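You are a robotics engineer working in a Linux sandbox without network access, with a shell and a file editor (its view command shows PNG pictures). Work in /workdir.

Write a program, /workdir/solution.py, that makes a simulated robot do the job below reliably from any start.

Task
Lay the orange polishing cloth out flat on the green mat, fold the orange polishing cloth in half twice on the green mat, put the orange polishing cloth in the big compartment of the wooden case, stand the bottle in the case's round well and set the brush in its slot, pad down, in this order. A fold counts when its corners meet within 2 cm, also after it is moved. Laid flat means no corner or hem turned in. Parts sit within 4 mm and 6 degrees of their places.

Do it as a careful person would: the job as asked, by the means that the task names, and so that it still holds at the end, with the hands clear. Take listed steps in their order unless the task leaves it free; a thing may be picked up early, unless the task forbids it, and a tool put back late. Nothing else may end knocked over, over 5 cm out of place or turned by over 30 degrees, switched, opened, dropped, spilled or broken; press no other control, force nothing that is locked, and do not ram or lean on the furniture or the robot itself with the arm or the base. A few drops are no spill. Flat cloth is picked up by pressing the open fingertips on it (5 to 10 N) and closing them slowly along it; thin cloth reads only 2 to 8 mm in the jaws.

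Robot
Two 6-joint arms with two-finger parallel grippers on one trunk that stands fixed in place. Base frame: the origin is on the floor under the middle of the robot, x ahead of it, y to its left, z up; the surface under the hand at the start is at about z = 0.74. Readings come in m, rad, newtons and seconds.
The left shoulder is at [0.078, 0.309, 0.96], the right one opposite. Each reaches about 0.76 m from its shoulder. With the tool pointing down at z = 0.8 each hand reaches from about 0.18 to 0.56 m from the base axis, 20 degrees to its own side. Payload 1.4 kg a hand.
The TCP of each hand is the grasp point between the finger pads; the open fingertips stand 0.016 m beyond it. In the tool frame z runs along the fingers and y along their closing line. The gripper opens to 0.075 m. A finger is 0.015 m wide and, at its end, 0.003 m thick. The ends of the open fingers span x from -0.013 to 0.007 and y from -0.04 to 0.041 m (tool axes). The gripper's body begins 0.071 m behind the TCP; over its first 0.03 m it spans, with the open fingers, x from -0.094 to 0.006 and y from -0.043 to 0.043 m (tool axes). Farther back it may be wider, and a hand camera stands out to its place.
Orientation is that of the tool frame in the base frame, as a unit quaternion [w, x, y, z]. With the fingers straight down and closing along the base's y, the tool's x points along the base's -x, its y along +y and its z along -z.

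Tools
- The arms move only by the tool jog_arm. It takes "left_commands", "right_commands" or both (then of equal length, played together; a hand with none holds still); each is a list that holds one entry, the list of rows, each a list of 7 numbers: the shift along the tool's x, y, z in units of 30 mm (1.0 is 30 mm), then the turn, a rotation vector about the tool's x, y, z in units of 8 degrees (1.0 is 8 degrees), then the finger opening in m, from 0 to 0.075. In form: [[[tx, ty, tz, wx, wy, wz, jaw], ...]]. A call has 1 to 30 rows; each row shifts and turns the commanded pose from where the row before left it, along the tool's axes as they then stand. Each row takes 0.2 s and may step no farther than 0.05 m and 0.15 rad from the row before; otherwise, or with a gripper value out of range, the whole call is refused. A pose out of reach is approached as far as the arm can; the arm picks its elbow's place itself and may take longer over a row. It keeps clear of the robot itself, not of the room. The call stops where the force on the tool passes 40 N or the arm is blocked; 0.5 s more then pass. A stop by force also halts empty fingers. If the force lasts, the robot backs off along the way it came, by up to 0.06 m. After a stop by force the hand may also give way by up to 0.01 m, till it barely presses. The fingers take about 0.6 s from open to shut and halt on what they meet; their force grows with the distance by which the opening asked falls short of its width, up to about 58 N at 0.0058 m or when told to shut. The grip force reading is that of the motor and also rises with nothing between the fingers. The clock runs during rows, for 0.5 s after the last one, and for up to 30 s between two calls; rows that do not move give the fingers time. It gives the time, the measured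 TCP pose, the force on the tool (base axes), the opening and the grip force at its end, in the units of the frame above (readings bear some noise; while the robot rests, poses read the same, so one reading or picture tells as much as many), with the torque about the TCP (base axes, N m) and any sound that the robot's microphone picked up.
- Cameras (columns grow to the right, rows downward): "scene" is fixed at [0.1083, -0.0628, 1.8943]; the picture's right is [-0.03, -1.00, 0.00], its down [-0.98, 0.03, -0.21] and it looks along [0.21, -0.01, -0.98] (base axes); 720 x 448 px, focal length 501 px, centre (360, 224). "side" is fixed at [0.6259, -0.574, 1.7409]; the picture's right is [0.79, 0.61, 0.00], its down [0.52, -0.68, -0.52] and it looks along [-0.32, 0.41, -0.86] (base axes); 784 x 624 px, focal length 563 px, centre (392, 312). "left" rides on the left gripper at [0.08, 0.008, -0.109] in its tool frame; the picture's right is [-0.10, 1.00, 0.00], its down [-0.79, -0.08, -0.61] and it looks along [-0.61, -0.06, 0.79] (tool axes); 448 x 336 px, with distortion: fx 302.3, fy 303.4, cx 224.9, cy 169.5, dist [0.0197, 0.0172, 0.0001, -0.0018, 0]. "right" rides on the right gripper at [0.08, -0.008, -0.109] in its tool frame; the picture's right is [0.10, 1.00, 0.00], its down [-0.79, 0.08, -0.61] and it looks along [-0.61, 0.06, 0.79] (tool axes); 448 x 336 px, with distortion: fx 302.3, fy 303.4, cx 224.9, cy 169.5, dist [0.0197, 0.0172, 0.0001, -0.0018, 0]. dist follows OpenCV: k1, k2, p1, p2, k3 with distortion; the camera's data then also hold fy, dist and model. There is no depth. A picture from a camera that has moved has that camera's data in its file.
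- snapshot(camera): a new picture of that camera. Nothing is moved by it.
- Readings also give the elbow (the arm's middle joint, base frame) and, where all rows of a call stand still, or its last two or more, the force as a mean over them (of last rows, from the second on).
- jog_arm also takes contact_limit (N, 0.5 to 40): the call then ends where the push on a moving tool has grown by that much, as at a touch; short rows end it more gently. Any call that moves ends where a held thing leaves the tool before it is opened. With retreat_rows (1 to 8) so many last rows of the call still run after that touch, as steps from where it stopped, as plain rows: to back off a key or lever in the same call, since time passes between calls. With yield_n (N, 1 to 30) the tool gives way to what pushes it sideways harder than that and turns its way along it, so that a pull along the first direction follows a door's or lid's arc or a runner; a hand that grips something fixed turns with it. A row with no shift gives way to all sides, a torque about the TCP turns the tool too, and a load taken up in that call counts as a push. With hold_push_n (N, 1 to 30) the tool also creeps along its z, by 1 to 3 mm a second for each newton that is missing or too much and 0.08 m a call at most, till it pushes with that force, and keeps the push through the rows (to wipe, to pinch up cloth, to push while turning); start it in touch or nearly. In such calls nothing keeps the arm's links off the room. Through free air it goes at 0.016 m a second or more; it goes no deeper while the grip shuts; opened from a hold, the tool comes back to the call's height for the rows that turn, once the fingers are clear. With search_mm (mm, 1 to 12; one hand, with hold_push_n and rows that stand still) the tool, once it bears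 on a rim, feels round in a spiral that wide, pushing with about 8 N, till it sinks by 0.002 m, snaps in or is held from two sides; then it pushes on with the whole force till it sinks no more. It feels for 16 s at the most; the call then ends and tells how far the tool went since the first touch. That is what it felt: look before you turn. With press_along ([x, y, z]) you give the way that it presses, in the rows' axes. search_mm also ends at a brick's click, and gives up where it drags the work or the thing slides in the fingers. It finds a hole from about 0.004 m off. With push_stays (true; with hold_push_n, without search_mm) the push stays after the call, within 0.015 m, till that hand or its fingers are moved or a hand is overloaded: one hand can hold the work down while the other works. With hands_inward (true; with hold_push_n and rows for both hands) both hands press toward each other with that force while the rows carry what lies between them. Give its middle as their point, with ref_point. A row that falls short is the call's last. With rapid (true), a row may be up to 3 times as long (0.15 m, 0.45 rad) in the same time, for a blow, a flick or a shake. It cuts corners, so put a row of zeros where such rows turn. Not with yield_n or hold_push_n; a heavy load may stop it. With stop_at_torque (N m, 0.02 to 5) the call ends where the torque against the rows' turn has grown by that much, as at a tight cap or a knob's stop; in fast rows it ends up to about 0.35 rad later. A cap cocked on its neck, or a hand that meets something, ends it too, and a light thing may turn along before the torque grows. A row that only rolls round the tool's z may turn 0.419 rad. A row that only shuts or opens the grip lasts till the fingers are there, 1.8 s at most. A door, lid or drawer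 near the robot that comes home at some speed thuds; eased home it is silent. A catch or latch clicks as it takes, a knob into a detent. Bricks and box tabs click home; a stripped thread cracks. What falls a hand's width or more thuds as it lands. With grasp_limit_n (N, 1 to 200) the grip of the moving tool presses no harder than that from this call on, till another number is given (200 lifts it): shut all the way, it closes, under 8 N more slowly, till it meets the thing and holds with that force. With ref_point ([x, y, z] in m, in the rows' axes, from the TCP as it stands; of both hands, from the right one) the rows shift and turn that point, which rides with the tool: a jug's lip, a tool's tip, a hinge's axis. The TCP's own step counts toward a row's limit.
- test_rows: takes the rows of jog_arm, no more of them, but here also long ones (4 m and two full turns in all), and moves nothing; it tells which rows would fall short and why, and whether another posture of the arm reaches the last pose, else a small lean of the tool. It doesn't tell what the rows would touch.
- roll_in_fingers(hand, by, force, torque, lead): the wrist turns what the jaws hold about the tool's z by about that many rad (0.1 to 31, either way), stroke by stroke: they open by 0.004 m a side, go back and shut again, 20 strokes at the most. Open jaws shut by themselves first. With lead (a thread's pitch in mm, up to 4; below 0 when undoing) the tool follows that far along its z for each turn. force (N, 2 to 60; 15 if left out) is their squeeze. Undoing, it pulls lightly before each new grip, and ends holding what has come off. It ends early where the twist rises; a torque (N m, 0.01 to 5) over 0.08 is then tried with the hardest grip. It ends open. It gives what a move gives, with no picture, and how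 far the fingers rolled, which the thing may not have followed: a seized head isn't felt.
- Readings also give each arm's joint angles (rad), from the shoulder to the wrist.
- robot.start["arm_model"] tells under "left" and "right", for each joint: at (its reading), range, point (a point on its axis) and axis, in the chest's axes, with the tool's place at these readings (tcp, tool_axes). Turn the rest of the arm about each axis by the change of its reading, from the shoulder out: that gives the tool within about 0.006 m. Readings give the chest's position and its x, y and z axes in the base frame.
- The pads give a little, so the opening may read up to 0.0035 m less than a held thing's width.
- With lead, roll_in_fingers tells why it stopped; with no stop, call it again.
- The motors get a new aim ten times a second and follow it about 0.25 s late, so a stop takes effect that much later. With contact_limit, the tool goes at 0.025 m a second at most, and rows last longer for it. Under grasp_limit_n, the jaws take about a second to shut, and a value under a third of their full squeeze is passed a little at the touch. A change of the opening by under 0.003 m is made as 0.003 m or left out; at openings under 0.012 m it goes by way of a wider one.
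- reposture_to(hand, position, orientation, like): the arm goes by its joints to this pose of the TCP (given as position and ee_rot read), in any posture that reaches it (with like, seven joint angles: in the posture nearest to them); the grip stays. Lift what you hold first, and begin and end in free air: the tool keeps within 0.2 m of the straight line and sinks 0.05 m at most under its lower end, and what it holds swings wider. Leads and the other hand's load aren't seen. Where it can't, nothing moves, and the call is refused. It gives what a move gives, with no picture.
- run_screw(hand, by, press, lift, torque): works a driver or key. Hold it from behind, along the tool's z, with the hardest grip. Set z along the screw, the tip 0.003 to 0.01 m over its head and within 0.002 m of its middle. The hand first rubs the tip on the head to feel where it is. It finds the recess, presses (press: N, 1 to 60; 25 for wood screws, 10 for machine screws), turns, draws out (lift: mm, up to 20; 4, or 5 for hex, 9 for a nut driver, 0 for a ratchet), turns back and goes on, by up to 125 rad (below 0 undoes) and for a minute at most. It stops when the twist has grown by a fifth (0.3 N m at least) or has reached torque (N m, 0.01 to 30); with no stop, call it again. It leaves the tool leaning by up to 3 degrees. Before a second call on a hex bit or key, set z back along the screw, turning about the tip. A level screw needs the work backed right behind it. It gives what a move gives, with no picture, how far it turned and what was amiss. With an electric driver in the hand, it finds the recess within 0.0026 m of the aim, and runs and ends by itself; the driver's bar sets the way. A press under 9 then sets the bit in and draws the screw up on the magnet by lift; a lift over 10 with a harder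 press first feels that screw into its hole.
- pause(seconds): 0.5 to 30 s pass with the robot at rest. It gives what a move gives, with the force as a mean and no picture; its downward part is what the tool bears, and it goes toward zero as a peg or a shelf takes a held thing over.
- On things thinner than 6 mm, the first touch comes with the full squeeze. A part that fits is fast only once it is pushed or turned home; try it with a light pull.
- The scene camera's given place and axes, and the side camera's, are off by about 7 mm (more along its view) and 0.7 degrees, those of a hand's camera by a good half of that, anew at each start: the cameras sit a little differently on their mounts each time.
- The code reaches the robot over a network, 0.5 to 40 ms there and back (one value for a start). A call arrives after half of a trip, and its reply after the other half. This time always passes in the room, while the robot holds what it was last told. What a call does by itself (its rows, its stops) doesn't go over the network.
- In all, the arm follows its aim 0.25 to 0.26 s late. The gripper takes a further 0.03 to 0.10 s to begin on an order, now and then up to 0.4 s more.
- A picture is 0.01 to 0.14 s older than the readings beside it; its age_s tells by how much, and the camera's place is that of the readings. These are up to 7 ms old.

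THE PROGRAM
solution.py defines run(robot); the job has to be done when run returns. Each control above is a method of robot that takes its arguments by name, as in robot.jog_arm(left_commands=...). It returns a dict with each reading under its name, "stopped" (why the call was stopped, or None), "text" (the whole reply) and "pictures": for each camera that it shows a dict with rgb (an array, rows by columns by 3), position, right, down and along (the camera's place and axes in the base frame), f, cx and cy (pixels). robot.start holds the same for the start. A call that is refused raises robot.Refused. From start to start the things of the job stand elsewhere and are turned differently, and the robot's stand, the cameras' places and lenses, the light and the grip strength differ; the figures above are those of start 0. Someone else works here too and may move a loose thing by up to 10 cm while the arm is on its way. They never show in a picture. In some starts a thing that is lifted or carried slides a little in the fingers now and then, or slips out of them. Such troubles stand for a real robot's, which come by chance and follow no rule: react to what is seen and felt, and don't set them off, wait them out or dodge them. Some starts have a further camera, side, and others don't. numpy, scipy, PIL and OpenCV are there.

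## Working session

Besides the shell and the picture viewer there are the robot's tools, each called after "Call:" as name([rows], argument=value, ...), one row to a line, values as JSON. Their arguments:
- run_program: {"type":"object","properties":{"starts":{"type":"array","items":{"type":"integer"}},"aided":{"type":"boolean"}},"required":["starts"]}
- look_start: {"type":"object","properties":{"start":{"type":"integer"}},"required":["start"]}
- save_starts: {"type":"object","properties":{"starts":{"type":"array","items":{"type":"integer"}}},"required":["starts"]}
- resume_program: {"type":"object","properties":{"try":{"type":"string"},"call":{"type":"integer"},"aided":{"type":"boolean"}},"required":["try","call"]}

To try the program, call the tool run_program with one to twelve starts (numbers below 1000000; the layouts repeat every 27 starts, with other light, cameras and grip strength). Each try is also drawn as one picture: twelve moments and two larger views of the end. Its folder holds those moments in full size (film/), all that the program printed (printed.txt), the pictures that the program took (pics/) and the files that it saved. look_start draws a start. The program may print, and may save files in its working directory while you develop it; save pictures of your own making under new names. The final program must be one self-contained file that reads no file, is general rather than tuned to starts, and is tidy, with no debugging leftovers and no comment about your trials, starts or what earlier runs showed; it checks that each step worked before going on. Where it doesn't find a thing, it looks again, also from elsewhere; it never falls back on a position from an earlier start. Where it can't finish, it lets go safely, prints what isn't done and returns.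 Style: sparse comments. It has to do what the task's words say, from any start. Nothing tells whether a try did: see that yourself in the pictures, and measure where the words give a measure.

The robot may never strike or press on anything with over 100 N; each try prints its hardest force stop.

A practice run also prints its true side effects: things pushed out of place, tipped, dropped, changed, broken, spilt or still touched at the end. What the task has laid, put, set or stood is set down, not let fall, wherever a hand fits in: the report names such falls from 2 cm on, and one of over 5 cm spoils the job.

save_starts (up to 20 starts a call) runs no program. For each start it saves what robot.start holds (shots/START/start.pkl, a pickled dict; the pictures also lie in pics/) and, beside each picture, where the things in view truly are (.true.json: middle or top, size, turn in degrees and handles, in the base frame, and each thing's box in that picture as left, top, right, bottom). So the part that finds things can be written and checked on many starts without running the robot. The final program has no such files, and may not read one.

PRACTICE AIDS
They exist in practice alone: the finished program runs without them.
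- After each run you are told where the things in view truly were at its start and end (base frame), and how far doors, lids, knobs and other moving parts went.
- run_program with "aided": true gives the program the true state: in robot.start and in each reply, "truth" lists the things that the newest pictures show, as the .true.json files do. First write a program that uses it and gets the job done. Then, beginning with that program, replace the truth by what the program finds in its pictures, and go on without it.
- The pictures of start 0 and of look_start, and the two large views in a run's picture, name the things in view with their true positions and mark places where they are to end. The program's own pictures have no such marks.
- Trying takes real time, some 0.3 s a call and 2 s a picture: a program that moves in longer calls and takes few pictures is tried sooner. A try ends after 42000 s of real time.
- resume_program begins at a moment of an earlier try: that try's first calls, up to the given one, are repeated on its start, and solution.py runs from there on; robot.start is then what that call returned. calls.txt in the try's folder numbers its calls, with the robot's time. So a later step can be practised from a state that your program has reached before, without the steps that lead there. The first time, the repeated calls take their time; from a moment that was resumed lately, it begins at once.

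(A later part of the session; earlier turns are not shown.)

View /workdir/view/t.png

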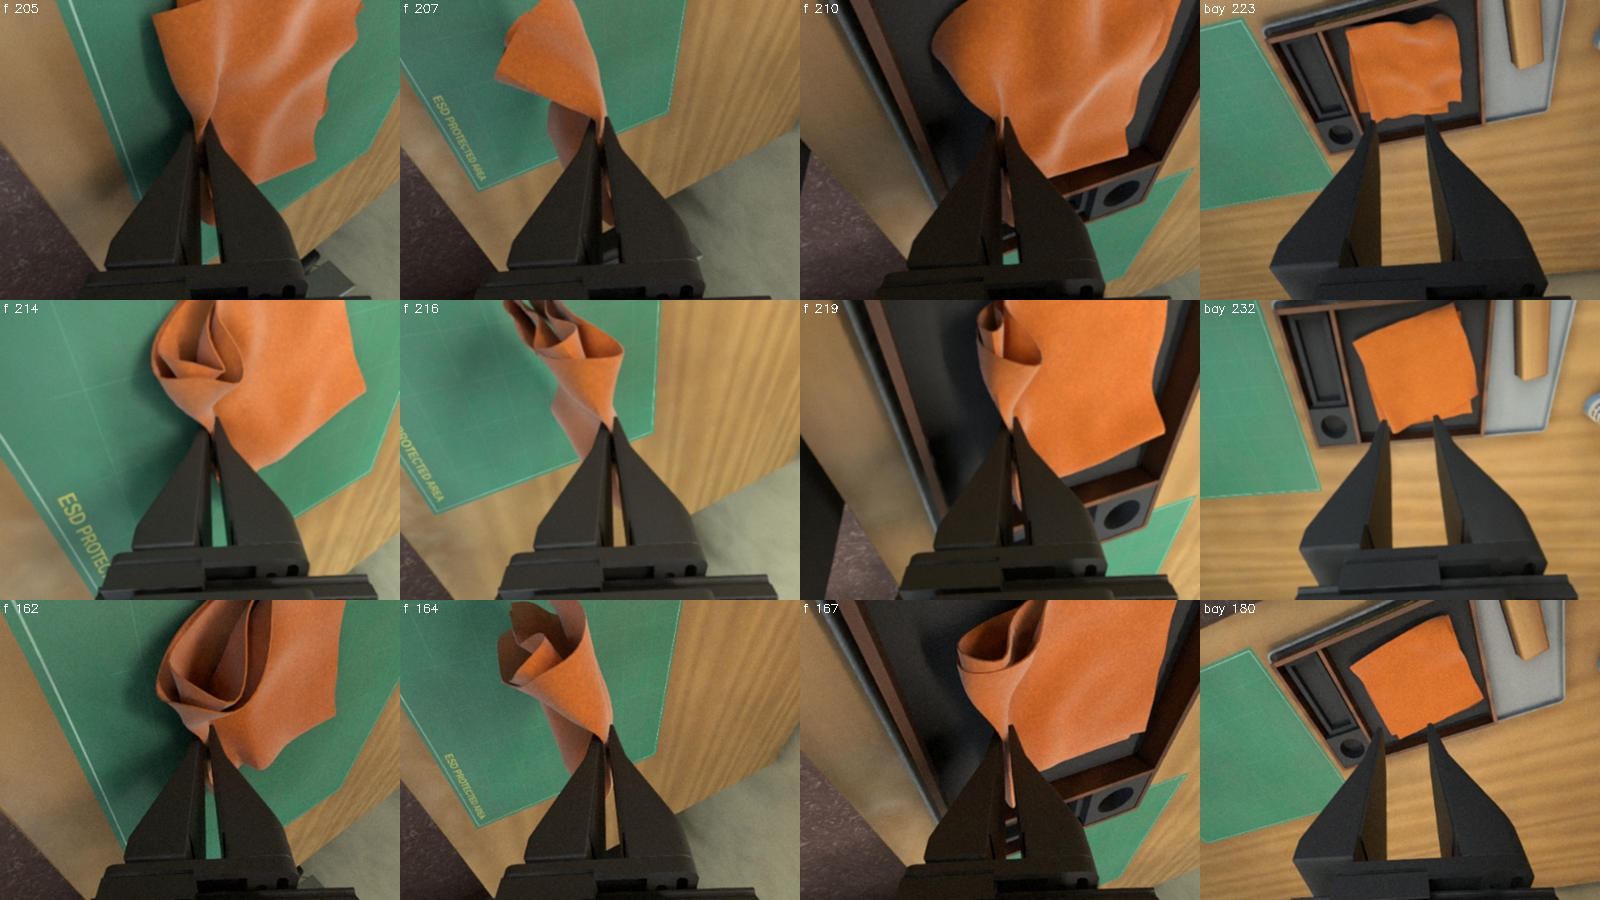

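```bash
cd /workdir && wc -l src/*.py | tail -70 | head -20 && cat src/e_fold.py
```

```text
   593 src/a_core.py
   199 src/b_hands.py
   125 src/c_see.py
   246 src/d_spread.py
    91 src/dev.py
   262 src/e_fold.py
    47 src/exp1.py
    36 src/exp10.py
    16 src/exp11.py
    21 src/exp12.py
    22 src/exp13.py
     4 src/exp14.py
    15 src/exp15.py
    21 src/exp16.py
    29 src/exp17.py
    18 src/exp18.py
     5 src/exp19.py
    19 src/exp2.py
    19 src/exp20.py
    30 src/exp21.py


# ---------------------------------------------------------------- folding and packing the cloth

FLAT, STRIP, SQUARE = (SIDE, SIDE), (SIDE, SIDE / 2), (SIDE / 2, SIDE / 2)
PSI, CY, CD = 0.05, -0.16, -0.09  # DEV
INSET, PUSH = 0.014, 7.0
GL, EL, GUIDE, H, HL, SPAN, TR, SLOPE, TURNL, TURNR = 0.074, 0.05, 0.05, 0.06, 0.02, 0.06, 0.7, 0.25, 0.15, 0.1  # DEV
IL, TL, G1, CL, SK, SR, CX = 0.011, 0.35, 0.046, 0.55, -0.4, 0, 0.008  # DEV


def unmoved(view, shape):
    """Whether a hand's camera still finds the cloth where the survey did."""
    cloth, bare = (view.sample(mask, shape.grid.points(0.004)) > 0.5 for mask in cloth_pixels(view))
    depth = ndi.distance_transform_edt(shape.mask) - ndi.distance_transform_edt(~shape.mask)
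    depth *= shape.grid.step
    steep = np.linalg.norm(shape.grid.xy - view.pos[:2], axis=-1) < 1.6 * (view.pos[2] - TABLE)
    wrong = steep & (bare & (depth > 0.012) | cloth & (depth < -0.015) & (depth > -0.035))
    print('   unmoved', int(wrong.sum() * shape.grid.step ** 2 * 1e6))  # DEV
    return wrong.sum() * shape.grid.step ** 2 < 0.0005


def pinch_middle(rig, places, gap, ease):
    if not pinch(rig, places, gap, PUSH, ease=ease):
        iron(rig, places, min(gap + 0.004, OPEN))
        raise Setback("the pinch missed the cloth")


def fold_once(rig, shape):
    """Both hands lift the cloth by its middle line, give it a quarter turn and lay one half on the other."""
    mat, places, beside = rig.mat, {}, rig.home(rig.right)
    corners = shape.box()[0]
    hems = {side: (corners[1, side] + corners[-1, side]) / 2 for side in (1, -1)}
    centre, across = (hems[1] + hems[-1]) / 2, unit(hems[1] - hems[-1])
    yaw = heading(across) - np.pi / 2
    for arm, inset, least in ((rig.left, IL, TL), (rig.right, 0.028, 0.0)):
        xy = rim(shape, centre, arm.sign * across) - arm.sign * inset * across
        R = pinch_tool(rig, arm, xy, yaw - np.pi / 2, 0.3, least, beside, [0])
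        must(R is not None, "the cloth is out of reach")
        print('   tool %s %.2f %.2f' % (arm.side, facing(R), np.arccos(-R[2, 2])))  # DEV
        places[arm], arm.body, beside = (xy, R), wrap(yaw - facing(R)), tipped(xy, 0, R)
    must(hover(rig, places, GAP) and all(unmoved(rig.look(arm), shape) for arm in places), "the cloth has been moved")
    pinch_middle(rig, places, G1, G1 - 0.027)
    shot(rig, rig.left, 'g'); shot(rig, rig.right, 'g'); say(rig, 'pinched1')  # DEV
    span, middle = between(rig) + 0.006, (tip(rig.left) + tip(rig.right))[:2] / 2

    def go(path, **options):
        must(rig.move({arm: [reach(rig, arm, xy + arm.sign * span / 2 * way(turn + np.pi / 2), height, turn - arm.body,
                                   least, skew * (turn - yaw)) for xy, height, turn in path]
                       for arm, least, skew in ((rig.left, CL, SK), (rig.right, 0.2, SR))}, **options))

    handy = np.array([0.47, np.interp(mat.centre[0], (0.515, 0.575), (-0.145, -0.04))])
    crease = mat.point(*np.clip(mat.local(handy), (-0.025, -0.075), (0.008, 0.015)))
    turn = mat.yaw + np.pi / 2 + PSI
    go([(middle, 0.06, yaw), (middle, 0.135, yaw)], speed=0.1)
    go([(middle + (crease + 0.18 * way(turn) - middle) * t, 0.135, yaw + (turn - yaw) * t)
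        for t in np.linspace(0, 1, 17)[1:]], speed=0.15, rest=4)
    shot(rig, 'side' if 'side' in rig.fixed else 'scene', 'g'); say(rig, 'hang1')  # DEV
    arc = (0.165, 0.105), (0.11, 0.09), (0.06, 0.06), (0.025, 0.03), (0, 0.008)
    go([(crease + s * way(turn), height, turn) for s, height in arc], speed=0.1, rest=1)
    shot(rig, rig.left, 'g'); say(rig, 'down1')  # DEV
    unclasp(rig, rig.arms, 0.02)
    go([(crease - s * way(turn), height, turn) for s, height in ((0.035, 0.01), (0.045, 0.07))], speed=0.08)


def rim(shape, centre, outward):
    """The middle of the outline's side that faces this way."""
    d = shape.ring - centre
    far = (d @ outward)[(np.abs(cross(d, outward)) < 0.03) & (d @ outward > 0.03)]
    must(len(far), "the cloth has been moved")
    return centre + np.median(far) * outward


def raise_ridge(rig, hem, crease, yaw):
    """Gets both layers of the strip's middle line into both hands. A pinch at the hems would leave the lower layer
    behind, so the left hand only starts an arch there, and shuts on it once the right one has drawn it up."""
    left, right = rig.arms
    places = {left: (hem, left.aim[1]), right: (crease, right.aim[1])}

    def bear(*steps):
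        must(rig.send({arm: [(arm.pressing(tipped(xy, 0, R), push), jaw) for push, jaw in own]
                       for (arm, (xy, R)), own in zip(places.items(), steps)}))

    c0 = own(rig); order = np.lexsort((c0[:, 2], c0[:, 0] > hem[0]))  # DEV
    def look(s): shot(rig, left, 'f'); checkpoint(rig); print('  [%d] %-8s' % (rig.robot.n, s), str(mm((own(rig) - c0)[order, :2])).replace(' ', ''), 'w', mm([left.width * 10, right.width * 10]), [mm(tip(a) - [*xy, 0]) for a, (xy, R) in places.items()])  # DEV
    must(rig.move({arm: [tipped(xy, h, R) for h in (0.03, 0.012)] for arm, (xy, R) in places.items()}, speed=0.12))
    bear([(push, GL) for push in (0, 3, 6, 9)], [(push, GAP) for push in (0, 2, 5, 7)])
    bear([(9, jaw) for jaw in np.linspace(GL, EL, 7)[1:]],
         [(7, jaw) for jaw in np.linspace(GAP, 0.014, 7)[1:]] + [(LIGHT, jaw) for jaw in (0.014, 0.014, 0.014, 0.007, 0)])
    look('begun')  # DEV
    rig.move({arm: tipped(xy, HL, R) for arm, (xy, R) in places.items()}, speed=0.08)
    must(clasps(right), "the pinch missed the cloth")
    if GUIDE != EL:  # DEV
        rig.grip([left], GUIDE, 3)  # DEV
    must(rig.move({right: tipped(crease, H, tool(yaw + np.pi / 2, TR))}, speed=0.08))
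    must(rig.move({left: tipped(crease + SPAN * unit(hem - crease), HL, tool(yaw - np.pi / 2, 0.65))}, speed=0.08))
    look('lift'); print('   apart', mm(apart({a: a.aim for a in rig.arms})))  # DEV
    rig.grip([left], 0, 10)
    look('shut')  # DEV
    must(clasps(left), "the left hand missed the arch")


def fold_twice(rig, shape):
    """Both hands lift the strip by its middle line and, as one, lay half on half."""
    left, right, mat = rig.left, rig.right, rig.mat
    centre, yaw, _ = shape.misfit(STRIP)
    ahead, across = way(yaw), way(yaw + np.pi / 2)
    hem, crease = rim(shape, centre, across) - INSET * across, rim(shape, centre, -across) + 0.011 * across
    tilt = next((t for t in np.arange(0.6, 0.3, -0.02) if clear(rig, tipped(hem, 0, tool(yaw - np.pi / 2, t)))), 0.3)
    places = {left: (hem, tool(yaw - np.pi / 2, tilt)), right: (crease, tool(yaw + np.pi / 2, 0.6))}
    must(all(arm.margin(tipped(xy, 0, R)) > 0.02 for arm, (xy, R) in places.items()), "the cloth is out of reach")
    left.jaw, right.jaw = GL, GAP
    must(rig.swing({arm: tipped(xy, 0.04, R) for arm, (xy, R) in places.items()}))
    view = rig.look(left)
    keep(rig, 'f', [view])  # DEV
    must(unmoved(view, shape), "the cloth has been moved")
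    hem = rim(Shape([view], Grid(hem, 0.06, 0.0005)), centre, across) - INSET * across
    raise_ridge(rig, hem, crease, yaw)
    middle = (tip(left) + tip(right)) / 2
    level = rot(SLOPE * np.r_[ahead, 0])
    holds = {arm: (level @ (tip(arm) - middle), rot(turn * np.r_[ahead, 0]) @ arm.pose[1]) for arm, turn in ((left, TURNL), (right, TURNR))}

    def pair(xy, height, least):
        options = []
        for lean in np.arange(least, 0.75, 0.05):
            T = rot(-lean * np.r_[across, 0])
            poses = {arm: (at(xy, height) + T @ (p - R @ POINT), T @ R) for arm, (p, R) in holds.items()}
            options.append((min(0.12, *(arm.margin(pose) for arm, pose in poses.items())), poses))
        return max(options, key=lambda option: option[0])[1]

    def go(path, **options):
        poses = [pair(*stop) for stop in path]
        must(rig.move({arm: [stop[arm] for stop in poses] for arm in rig.arms}, **options))

    end = mat.point(np.clip(0.38 - mat.centre[0], -0.115, -0.05), np.clip(mat.local(middle)[1] - 0.125 * ahead[1], -0.1, 0.1))
    top = 0.125
    go([(middle, 0.07, 0.0), (middle, top, 0.3), (end + 0.17 * ahead, top, 0.3)], speed=0.1, rest=2)
    shot(rig, left, 'f'); say(rig, 'hang2')  # DEV
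    arc = (0.165, top - 0.025), (0.11, top - 0.035), (0.06, 0.057), (0.025, 0.034), (0, 0.02)
    go([(end + s * ahead, height, 0.3) for s, height in arc], speed=0.1, rest=1)
    shot(rig, left, 'f'); say(rig, 'down2')  # DEV
    unclasp(rig, rig.arms, 0.024)
    go([(end - s * ahead, height, 0.3) for s, height in ((0.035, 0.024), (0.045, 0.07))], speed=0.08)


def pack(rig, shape):
    """The left hand gets a finger under the second crease and lays the cloth in the bay, tail first."""
    arm, stack, gap = rig.left, 0.006, 0.05
    centre, yaw, _ = shape.misfit(SQUARE)
    ahead = way(yaw)
    inner = centre + ahead * (np.percentile((shape.ring - centre) @ ahead, 10) + gap - 0.008)
    square = wrap(heading(rig.case.R[:, 0]), np.pi)

    def closing(width, tilt, rise=0.0):
        lean = np.arcsin(min(stack / (width + 0.003), 0.55))
        R, toe = tool(yaw - np.pi / 2, tilt, lean), np.array([min(0.005, 0.04 * tilt - 0.003), width / 2, TIP])
        return (at(inner, min(stack, np.sin(lean) * (width + 0.003)) + rise) - R @ toe, R), toe

    def over_bay(path, tilt):
        return [tipped(rig.case.point(BAY) + x * way(square) + 0.004 * way(square + np.pi / 2), height,
                       tool(square - np.pi / 2, tilt, lean)) for x, height, lean in path]

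    def bearing(width, push):
        pose, toe = closing(width, tilt)
        return arm.pressing(pose, push, toe)

    tilt = max(np.arange(0, 0.55, 0.05), key=lambda t: min(0.12, *(arm.margin(closing(w, t)[0]) for w in (gap, 0.006))))
    print('   tilt pack %.2f' % tilt)  # DEV
    must(arm.margin(closing(gap, tilt)[0]) > 0.03, "the cloth is out of reach")
    must(hover(rig, {arm: (centre, tool(yaw - np.pi / 2, tilt))}, gap) and unmoved(rig.look(arm), shape), "the cloth has been moved")
    must(rig.move({arm: [closing(gap, tilt, rise)[0] for rise in (0.04, 0.006)]}, speed=0.1))
    rig.send({arm: [(bearing(gap, push), gap) for push in (0, 2.5, 5, 5)]
              + [(bearing(width, 5), width) for width in np.arange(gap - 0.004, 0.011, -0.004)]
              + [(bearing(0.006, 5), 0)] * 2})
    shot(rig, arm, 'f'); say(rig, 'shut')  # DEV
    must(clasps(arm), "the left hand missed the crease")
    here = tip(arm)[:2]
    must(rig.move({arm: [tipped(here + s * ahead, height, tool(yaw - np.pi / 2, tilt, lean))
                         for s, height, lean in ((0, 0.03, 0.5), (0.05, 0.135, 0.45), (0.05, 0.16, 0.5))]}, speed=0.1))
    shot(rig, arm, 'f'); say(rig, 'hang3')  # DEV
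    must(rig.move({arm: over_bay([(0.11, 0.16, 0.7), (0.11, 0.115, 0.7)], tilt)}, speed=0.15, rest=2))
    arc = (0.065, 0.105, 0.55), (0.015, 0.072, 0.4), (-0.02, 0.042, 0.3), (-0.043, 0.024, 0.3)
    must(rig.move({arm: over_bay(arc, tilt)}, speed=0.1, rest=1))
    shot(rig, arm, 'f'); say(rig, 'down3')  # DEV
    unclasp(rig, [arm], 0.018)
    rig.move({arm: over_bay([(-0.055, 0.026, 0.3), (-0.075, 0.045, 0.3), (-0.075, 0.1, 0.3)], tilt)}, speed=0.08)


def on_case(rig):
    """The cloth in or on the case, whose wood is of its hue but darker."""
    view = inspect(rig, rig.left, at(rig.case.point(BAY), FLOOR), 0.22)
    keep(rig, 'bay', [view])  # DEV
    return Shape([view], Grid(rig.case.point((0, 0)), 0.24, 0.001), height=FLOOR + 0.004, dimmest=-0.55)


def is_packed(rig):
    locate_case(rig)
    shape = on_case(rig)
    if shape.area > 0.001: print('   bay', mm(shape.misfit(SQUARE)[2]), mm(np.ptp(shape.ring, axis=0)), mm(np.abs([rig.case.local(xy) - BAY for xy in shape.ring]).max(0)))  # DEV
    return shape.fits(SQUARE, 0.014) and max(np.abs(rig.case.local(xy) - BAY).max() for xy in shape.ring) < 0.083


def fetch(rig):
    """Takes hold of the cloth if it lies in the case or on top of it."""
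    arm = rig.left
    for _ in range(3):
        locate_case(rig)
        on_table = survey(rig).area
        shape = on_case(rig)
        local = np.abs((shape.grid.xy - rig.case.point(BAY)) @ rig.case.R[:2, :2]).max(-1)
        depth = ndi.distance_transform_edt(shape.mask) * shape.grid.step
        in_bay = depth * (local < 0.045)
        if in_bay.max() > 0.02:
            depth, floor = in_bay, FLOOR
        elif on_table < 0.003 and depth.max() > 0.015:
            floor = RIM
        else:
            return
        xy = shape.grid.xy.reshape(-1, 2)[np.argmax(depth)]
        R = reach(rig, arm, xy, floor, arm.bearing(xy), 0.1)[1]
        rig.swing({arm: tipped(xy, 0.09, R)}, jaw=GAP)
        if pinch(rig, {arm: (xy, R)}, GAP, 6.0, floor + 0.003):
            arm.body = 0.0
            carry(rig, {arm: [[*xy, 0.28, facing(R)]]})
            return
        release(rig, [arm])


def advance(rig, step, shape, size):
    """Tries the step, and again if the cloth is left as it was; returns the outline that comes of it."""
    for _ in range(3):
        try:
            step(rig, shape)
            done = True
        except Setback as setback:
            print('  setback', step.__name__, setback)  # DEV
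            must(not any(arm.holding for arm in rig.arms), setback)
            done = False
        release(rig, rig.arms)
        shape = survey(rig)
        say(rig, step.__name__ + ' %s' % (mm([shape.misfit(z)[2] for z in (FLAT, STRIP, SQUARE)]) if shape.area > 0.001 else None))  # DEV
        if shape.area > 0.001: print('   extents', mm(cv2.minAreaRect(shape.ring.astype(np.float32))[1]), 'yaw %.2f' % shape.misfit(size)[1])  # DEV
        if done or not shape.fits(size, 0.007 if size == FLAT else 0.012):
            break
    return shape


def fold_and_pack(rig):
    for _ in range(10):
        try:
            shape = advance(rig, fold_once, spread(rig), FLAT)
            must(shape.fits(STRIP, 0.011), "the first fold is askew")
            shape = advance(rig, fold_twice, shape, STRIP)
            must(shape.fits(SQUARE, 0.011), "the second fold is askew")
            advance(rig, pack, shape, SQUARE)
            if is_packed(rig):
                return
        except Setback as setback:
            print('Spreading the cloth anew:', setback)
        if not any(arm.holding for arm in rig.arms):
            fetch(rig)
    raise Failed("the cloth would not stay folded")
```

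```bash
cd /workdir && cat src/b_hands.py src/dev.py; cat src/exp53.py src/exp55.py; cat tools/last.sh tools/v.sh tools/*.txt
```

```text
# ---------------------------------------------------------------- fingertips on the table

POINT = np.array([0.005, 0, TIP])
HULL = np.array([[0.115, 0.03, -0.085], [0.115, -0.03, -0.085], [-0.094, 0.043, -0.071],
                 [-0.094, -0.043, -0.071], [0.006, 0.043, -0.071], [0.006, -0.043, -0.071]])
BALLS = np.array([[-0.01, 0, -0.035, 0.028], [-0.045, 0, -0.1, 0.055], [-0.045, 0, -0.165, 0.067],
                  [-0.05, 0, -0.23, 0.065], [0.085, 0, -0.11, 0.035]])
ROLL = 1.8
GAP = 0.046


def tipped(xy, height, R):
    """The pose that puts the fingertips at this place."""
    return at(xy, height) - R @ POINT, R


def tip(arm):
    p, R = arm.pose
    return p + R @ POINT - at([0, 0])


def facing(R):
    """The yaw of an orientation, whatever its lean."""
    axis = np.cross(R[:, 2], -UP)
    upright = rot(unit(axis) * np.arctan2(norm(axis), -R[2, 2])) @ R
    return heading(-upright[:, 0])


def clear(rig, pose):
    """Whether the gripper's body and camera keep off the table, the things on it and the trunk."""
    p, R = pose
    hull = p + HULL @ R.T - at([0, 0])
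    floor = np.zeros(len(hull))
    for centre, half, top in rig.obstacles:
        floor = np.where((np.abs(hull[:, :2] - centre) < half + 0.02).all(1), np.maximum(floor, top), floor)
    wrist, lens = p + R @ WRIST, p + R @ BALLS[4, :3]
    return ((hull[:, 2] - floor).min() > 0.008 and (wrist[0] > 0.22 or wrist[2] > 1.03)
            and (lens[0] > 0.2 or lens[2] > 0.93 or abs(lens[1]) > 0.38))


def apart(poses):
    """The gap between the two hands."""
    sets = []
    for arm, (p, R) in poses.items():
        pivots = arm.chain(arm.joints((p, R))[0])[1]
        sets.append((np.vstack([p + BALLS[:, :3] @ R.T, pivots[3], (pivots[2] + pivots[3]) / 2]),
                     np.r_[BALLS[:, 3], 0.053, 0.045]))
    (a, ra), (b, rb) = sets
    return (np.linalg.norm(a[:, None] - b, axis=2) - ra[:, None] - rb).min()


def rollable(arm, xy, yaw):
    return arm.bearing(xy) + np.clip(wrap(yaw - arm.bearing(xy)), -ROLL, ROLL)


def reach(rig, arm, xy, height, yaw, least=0.0, skew=0.0):
    """Fingertips at this place, leaning by `least` or as much more as is needed; `skew` keeps the wrist to its side."""
    out = arm.bearing(xy) - arm.sign * skew
    axis = np.array([np.sin(out), -np.cos(out), 0])
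    upright, best = tool(rollable(arm, xy, yaw)), None
    for tilt in np.r_[np.arange(least, 1.45, 0.04), np.arange(least - 0.04, -0.6, -0.04)]:
        pose = tipped(xy, height, rot(tilt * axis) @ upright)
        margin = arm.margin(pose) if clear(rig, pose) else -9
        if margin > 0.12:
            return pose
        if best is None or margin > best[0]:
            best = margin, pose
    return best[1]


def carry(rig, paths, speed=0.2, least=0.3, skew=0.0, **options):
    """Takes fingertips through waypoints (x, y, height, yaw); `least` and `skew` hold for both hands, or come in pairs."""
    least, skew = (dict(zip(rig.arms, np.broadcast_to(value, 2))) for value in (least, skew))
    last = {arm: np.r_[arm.aim[0] + arm.aim[1] @ POINT - at([0, 0]), facing(arm.aim[1])] for arm in paths}
    tilt = {arm: np.arccos(min(1, -arm.aim[1][2, 2])) for arm in paths}
    goals = {arm: [] for arm in paths}
    for i in range(max(len(path) for path in paths.values())):
        ends = {arm: np.array(path[min(i, len(path) - 1)], float) for arm, path in paths.items()}
        for arm in paths:
            for w in (last[arm], ends[arm]):
                w[3] = rollable(arm, w, w[3])
        count = max(max(norm(ends[a][:3] - last[a][:3]) / (0.2 * speed), abs(ends[a][3] - last[a][3]) / 0.11)
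                    for a in paths)
        count = max(1, int(np.ceil(count)))
        for arm, k in product(paths, range(count)):
            w = last[arm] + (ends[arm] - last[arm]) * (k + 1) / count
            tilt[arm] += np.clip(least[arm] - tilt[arm], -0.07, 0.07)
            goals[arm].append(reach(rig, arm, w[:2], w[2], w[3], tilt[arm], skew[arm]))
        last = ends
    return rig.move(goals, speed=0.21, **options)


def pinch_tool(rig, arm, xy, ridge, slack=0.7, least=0.0, beside=None, flips=(0, np.pi)):
    """An orientation that sets both fingertips down, about `ridge` running between them, or None."""
    out, other = arm.bearing(xy), rig.other(arm)
    options = product(flips, np.linspace(-slack, slack, 2 * int(slack / 0.1) + 1), np.arange(least, 0.66, 0.05))
    options = sorted(options, key=lambda o: 2 * abs(o[1]) + 1.2 * o[2] + 0.3 * abs(wrap(ridge + o[0] + o[1] - out)))
    for margin, (flip, turn, tilt) in product((0.1, 0.04), options):
        yaw = ridge + flip + turn
        if abs(wrap(yaw - out)) < ROLL + 0.15 * (len(flips) == 1):
            R = tool(yaw, tilt * np.sign(np.cos(yaw - out)))
            low = tipped(xy, 0, R)
            if (arm.margin(low) > margin and arm.margin(tipped(xy, 0.03, R)) > margin - 0.02 and clear(rig, low)
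                    and apart({arm: low, other: beside or other.aim}) > 0.015):
                return R
    return None


def hover(rig, places, gap, height=0.07):
    """Holds each hand over its place so that its camera has the place in sight."""
    poses = {}
    for arm, (xy, R) in places.items():
        sight = R @ unit([-0.36, 0, 1])
        p = at(xy) - R @ arm.lens
        poses[arm] = p + sight * (TABLE + height - (p + R @ POINT)[2]) / sight[2], R
        if arm.margin(poses[arm]) < 0.02 or not clear(rig, poses[arm]):
            poses[arm] = reach(rig, arm, xy, height, facing(R), np.arccos(min(1, -R[2, 2])))
    return rig.swing(poses, jaw=gap)


LIGHT = 0.3  # DEV


def pinch(rig, places, gap=GAP, push=6.0, floor=0.0, ease=0.0):
    """Each arm presses its open fingertips on the cloth at its (xy, orientation) and shuts them.
    At the opening `ease` they stop pressing: the ridge then stands, and stays in their middle."""
    def bear(steps):
        rig.send({arm: [(arm.pressing(tipped(xy, floor, R), force), jaw) for force, jaw in steps]
                  for arm, (xy, R) in places.items()})
        offs.append([mm(tip(a) - [*xy, 0]) for a, (xy, R) in places.items()] + [mm((own(rig) - c0)[:, 0])])  # DEV

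    offs, c0 = [], own(rig)  # DEV
    down = {arm: [tipped(xy, floor + h, R) for h in (0.03, 0.008)] for arm, (xy, R) in places.items()}
    if not rig.move(down, speed=0.12, jaw=gap):
        return False
    bear([(force, gap) for force in np.linspace(0, push, 4)])
    if ease:
        bear([(push, jaw) for jaw in np.linspace(gap, ease, int((gap - ease) / 0.005) + 1)[1:]] + [(LIGHT, ease)] * 3)
        shot(rig, rig.left, 'f')  # DEV
        bear([(LIGHT, jaw) for jaw in np.linspace(ease, 0, 5)[1:]])
        print('   offs', str(offs).replace(' ', ''))  # DEV
    else:
        rig.grip(list(places), 0, 4)
    rig.move({arm: tipped(xy, floor + 0.015, R) for arm, (xy, R) in places.items()}, speed=0.1)
    return all([clasps(arm) for arm in places])


def clasps(arm):
    """Whether there is cloth in the shut jaws; if so, each move from now on watches that it stays."""
    arm.holding = 0.0007 if arm.width > 0.0007 else 0.0
    return bool(arm.holding)


def unclasp(rig, arms, gap):
    for arm in arms:
        arm.holding = 0.0
    rig.grip(arms, gap, 2)


def back_off(rig, arms):
    """Draws each hand back along its fingers and up."""
    poses = {arm: arm.aim for arm in arms if tip(arm)[2] < 0.13}
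    if poses:
        rig.swing({arm: (p - 0.04 * R[:, 2] + UP * max(0.01, 0.06 - tip(arm)[2]), R) for arm, (p, R) in poses.items()})


def let_go(rig, arms, gap=0.025):
    unclasp(rig, arms, gap)
    back_off(rig, arms)


def iron(rig, places, gap=GAP + 0.004, shift=(0, 0), push=2.5):
    """Undoes a pinch: the fingertips bear lightly on the cloth and spread it as they open."""
    rig.move({arm: tipped(xy, 0.006, R) for arm, (xy, R) in places.items()}, speed=0.1)
    for arm in places:
        arm.holding = 0.0
    rig.send({arm: [(arm.pressing(tipped(xy + t * np.array(shift), 0, R), push), t * gap)
                    for t in (0, 0, 0.25, 0.5, 0.75, 1, 1)] for arm, (xy, R) in places.items()})
    rig.move({arm: [tipped(xy + shift, h, R) for h in (0.01, 0.04)] for arm, (xy, R) in places.items()}, speed=0.12)


def stroke(rig, strokes):
    """Each arm sets its shut fingertips on the cloth and drags it along its (from, to, force)."""
    tools = {}
    for arm, (start, end, _) in strokes.items():
        far = max(start, end, key=lambda xy: norm(xy - arm.base))
        yaw = arm.bearing(far) - 1.5 * arm.sign * (norm(far - arm.base) > 0.57)
        tools[arm] = reach(rig, arm, far, 0.01, yaw, 0.3)[1]
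    rig.swing({arm: reach(rig, arm, strokes[arm][0], 0.06, facing(R), np.arccos(-R[2, 2]))
               for arm, R in tools.items()}, jaw=0)
    rig.move({arm: [tipped(strokes[arm][0], h, R) for h in (0.03, 0.006)] for arm, R in tools.items()}, speed=0.12)
    count = 1 + int(max(norm(end - start) for start, end, _ in strokes.values()) / 0.01)
    shares = np.r_[0, 0, np.arange(1, count + 1) / count, 1]
    rig.send({arm: [(arm.pressing(tipped(start + (end - start) * t, 0, tools[arm]), push), 0) for t in shares]
              for arm, (start, end, push) in strokes.items()})
    rig.move({arm: [tipped(strokes[arm][1], h, R) for h in (0.01, 0.03)] for arm, R in tools.items()}, speed=0.12)
    rig.park()


# ---- DEV
import pickle, base64, time as _time
np.set_printoptions(precision=3, suppress=True, linewidth=170)
import builtins
def print(*a, **k):
    with open('log.txt', 'a') as f: builtins.print(*a, file=f, **k)
LIMIT = 600
class Spy:
    def __init__(s, robot):
        s.r = robot; s.start = robot.start; s.Refused = robot.Refused; s.truth = {}; s.n = 0; s.t = 0
        s.note(robot.start)
    def note(s, r):
        for x in r.get('truth', []): s.truth[x['name']] = x
        s.t = r.get('time', s.t)
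    def __getattr__(s, k):
        def f(**kw):
            if s.t > LIMIT: raise Failed('dev limit')
            r = getattr(s.r, k)(**kw); s.n += 1; s.note(r)
            if k == 'jog_arm':
                for l in r['text'].split('\n'):
                    if 'out of reach' in l: print('   !', s.n, l[:170])
                if r['stopped'] and 'contact_limit' not in kw: print('   ! stopped', s.n, r['stopped'])
            return r
        return f
def tru(rig, P):
    P = np.array(P, float); m = np.array(rig.robot.truth['green mat']['top'])
    P[..., :2] = (P[..., :2] - m[:2]) @ rig.mat.R[:2, :2].T + rig.mat.centre
    return P
def own(rig): return tru(rig, rig.robot.truth['orange polishing cloth']['own_corners'])
def mm(v): return np.round(np.asarray(v) * 1000).astype(int).tolist()
_states = {}
def checkpoint(rig, **extra):
    _states[rig.robot.n] = dict(mat=(rig.mat.centre, rig.mat.yaw), fixed=rig.fixed, wood=rig.wood, obstacles=rig.obstacles, extra=extra, truth=dict(rig.robot.truth),
        arms=[(a.error, a.command, a.jaw, a.holding, a.body) for a in rig.arms])
    pickle.dump(_states, open('state.pkl', 'wb'))
def say(rig, what, look=False, **extra):
    if look: keep(rig, what, rig.overview()[::-1])
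    checkpoint(rig, **extra)
    t = rig.robot.truth.get('orange polishing cloth')
    if t is None or what in ('over', 'stowed', 'cal'): print('[%d %.0fs] %s' % (rig.robot.n, rig.robot.t, what)); return
    print('[%d %.0fs] %s open %.2f top %d' % (rig.robot.n, rig.robot.t, what, t['lies_open'], 1000 * (t['top_z'] - TABLE)),
          str(mm(own(rig) - at(rig.mat.centre))).replace(' ', ''), 'w', mm([a.width * 10 for a in rig.arms]))
    if t['top_z'] < 0.7: raise Failed('fell')
def begin(robot):
    rig = Rig(Spy(robot))
    if RESUME:
        now = np.r_[rig.left.reading[0], rig.right.reading[0]]
        def off(z):
            a, b = z[1]['truth'].get('orange polishing cloth'), rig.robot.truth.get('orange polishing cloth')
            return norm(np.r_[z[1]['arms'][0][1][0], z[1]['arms'][1][1][0]] - now) + (norm(np.array(a['own_corners']) - b['own_corners']) if b else 0)
        n, s = min(pickle.loads(base64.b64decode(RESUME)), key=off)
        if 'orange polishing cloth' not in rig.robot.truth:
            rig.robot.snapshot(camera='scene'); n, s = min(pickle.loads(base64.b64decode(RESUME)), key=off); n += 1
        rig.mat = Mat(*s['mat']); rig.fixed = s['fixed']; rig.robot.n = n
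        rig.robot.truth = {**s['truth'], **rig.robot.truth}
        for a, z in zip(rig.arms, s['arms']): a.error, a.command, a.jaw, a.holding, a.body = z
        rig.wood, rig.obstacles = s['wood'], s['obstacles']
        rig.extra = s['extra']
    else:
        rig.calibrate(); say(rig, 'cal')
    return rig
def run(robot):
    try: main(robot)
    except Exception:
        import traceback; print('EXC', traceback.format_exc().strip().split('\n')[-1], [(f.name, f.lineno) for f in traceback.extract_tb(__import__('sys').exc_info()[2])][1:-2])
_data = []
def keep(rig, label, views, **extra):
    t = rig.robot.truth.get('orange polishing cloth')
    _data.append(dict(label=label, n=rig.robot.n, views=[dict(v.__dict__) for v in views], mat=(rig.mat.centre, rig.mat.yaw), own=own(rig) if t else None,
                      truth=dict(rig.robot.truth), tips=[tip(a) if a.holding else None for a in rig.arms], **extra))
    pickle.dump(_data[-1], open('d%03d.pkl' % len(_data), 'wb'))
def tell(rig, what, thing, view=None):
    name = {'Bottle': 'cleaner bottle', 'Brush': 'record brush', 'Case': 'wooden case'}[type(thing).__name__]
    t = rig.robot.truth.get(name)
    if view is not None: keep(rig, what, [view], thing=(type(thing).__name__, thing.p, thing.R))
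    if t is None: print('  [%d] %s %s' % (rig.robot.n, what, name), mm(thing.p), 's%.2f' % thing.score); return
    c = thing.p + thing.R[:, 2] * {'Bottle': 0.049, 'Brush': 0.015, 'Case': 0.018}[type(thing).__name__]
    T = tru(rig, t['centre'])
    cs = rig.robot.truth.get('wooden case')
    print('  [%d] %-9s %-6s err %s s%.2f tilt %.1f/%s yaw %.1f/%s' % (rig.robot.n, what, name.split()[-1], np.round((c - T) * 1000, 1), thing.score, np.degrees(np.arccos(min(1, thing.R[2, 2]))), t['tilt'],
          np.degrees(heading(thing.R[:, 0]) - rig.mat.yaw), t['yaw'] + 90), 'in case', mm(np.array(t['centre']) - [*cs['centre'][:2], TABLE]) if cs else '')
def shot(rig, arm, label): keep(rig, label, [rig.look(arm)])
def all3(rig, label, third='side'):
    for cam in (rig.left, rig.right, third if third in rig.fixed else 'scene'): shot(rig, cam, label)
def closeups(rig, what):
    rig.park(); views = rig.overview()[::-1]
    c = at(tru(rig, rig.robot.truth['orange polishing cloth']['centre']))
    keep(rig, what, views + [inspect(rig, rig.left, c, 0.17)])
    rig.park(); say(rig, what)
GL, EL, GUIDE, H, HL, SPAN, TR, SLOPE, TURNL, TURNR = 0.074, 0.05, 0.075, 0.06, 0.035, 0.06, 0.7, 0.3, 0.1, 0.1
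def spreadof(rig):
    c = own(rig); return mm(np.linalg.norm(c[:, None] - c, axis=2).max())
def main(robot):
    global LIMIT
    LIMIT = 3000
    rig = begin(robot)
    rig.park()
    shape = survey(rig)
    say(rig, 'start')
    shape = advance(rig, fold_twice, shape, STRIP)
    keep(rig, 'f', [inspect(rig, rig.left, at(shape.centre), 0.17)]); rig.park(); say(rig, 'SPREAD %d' % spreadof(rig))
X = 0
def spreadof(rig):
    c = own(rig); return mm(np.linalg.norm(c[:, None] - c, axis=2).max())
def main(robot):
    global LIMIT
    LIMIT = 3000
    rig = begin(robot)
    locate_case(rig); rig.park()
    advance(rig, pack, survey(rig), SQUARE)
    say(rig, 'PACKED %s %d' % (is_packed(rig), spreadof(rig)))
#!/bin/bash
# last.sh n labels cols W: logs and hand pictures of the newest n runs
cd /workdir; i=0; for d in $(ls -d runs/* | tail -$1); do echo $d; cut -c1-200 $d/log.txt | grep -v "${SKIP:-zzzz}"; CROP=0 python3 tools/raw.py $d $2 $3 $4 && cp view/t.png view/p$i.png; i=$((i+1)); done
python3 - $1 ${PER:-1} <<'P'
import cv2,numpy as np,sys
n,per=int(sys.argv[1]),int(sys.argv[2])
ims=[cv2.imread('view/p%d.png'%i) for i in range(n)]
h=max(i.shape[0] for i in ims)
if per>1: ims=[np.pad(i,((0,h-i.shape[0]),(0,0),(0,0))) for i in ims]
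while len(ims)%per: ims.append(ims[0]*0)
cv2.imwrite('view/t.png',np.vstack([np.hstack(ims[i:i+per]) for i in range(0,len(ims),per)]))
P
#!/bin/bash
# v.sh exp "first line" states... : set the first line of the experiment and build
cd /workdir; e=$1; sed -i "1s/= .*/= $2/" src/$e.py; shift; shift; python3 tools/build.py ALL $e "$@"
@036_start8:144 @038_start17:113 @038_start0:97 @038_start11:135 @038_start14:158
@103_start11:193 @104_start8:202 @105_start0:150
@088_start11:163 @089_start8:172 @090_start14:186 @077_start0:120 @072_start17:136
```

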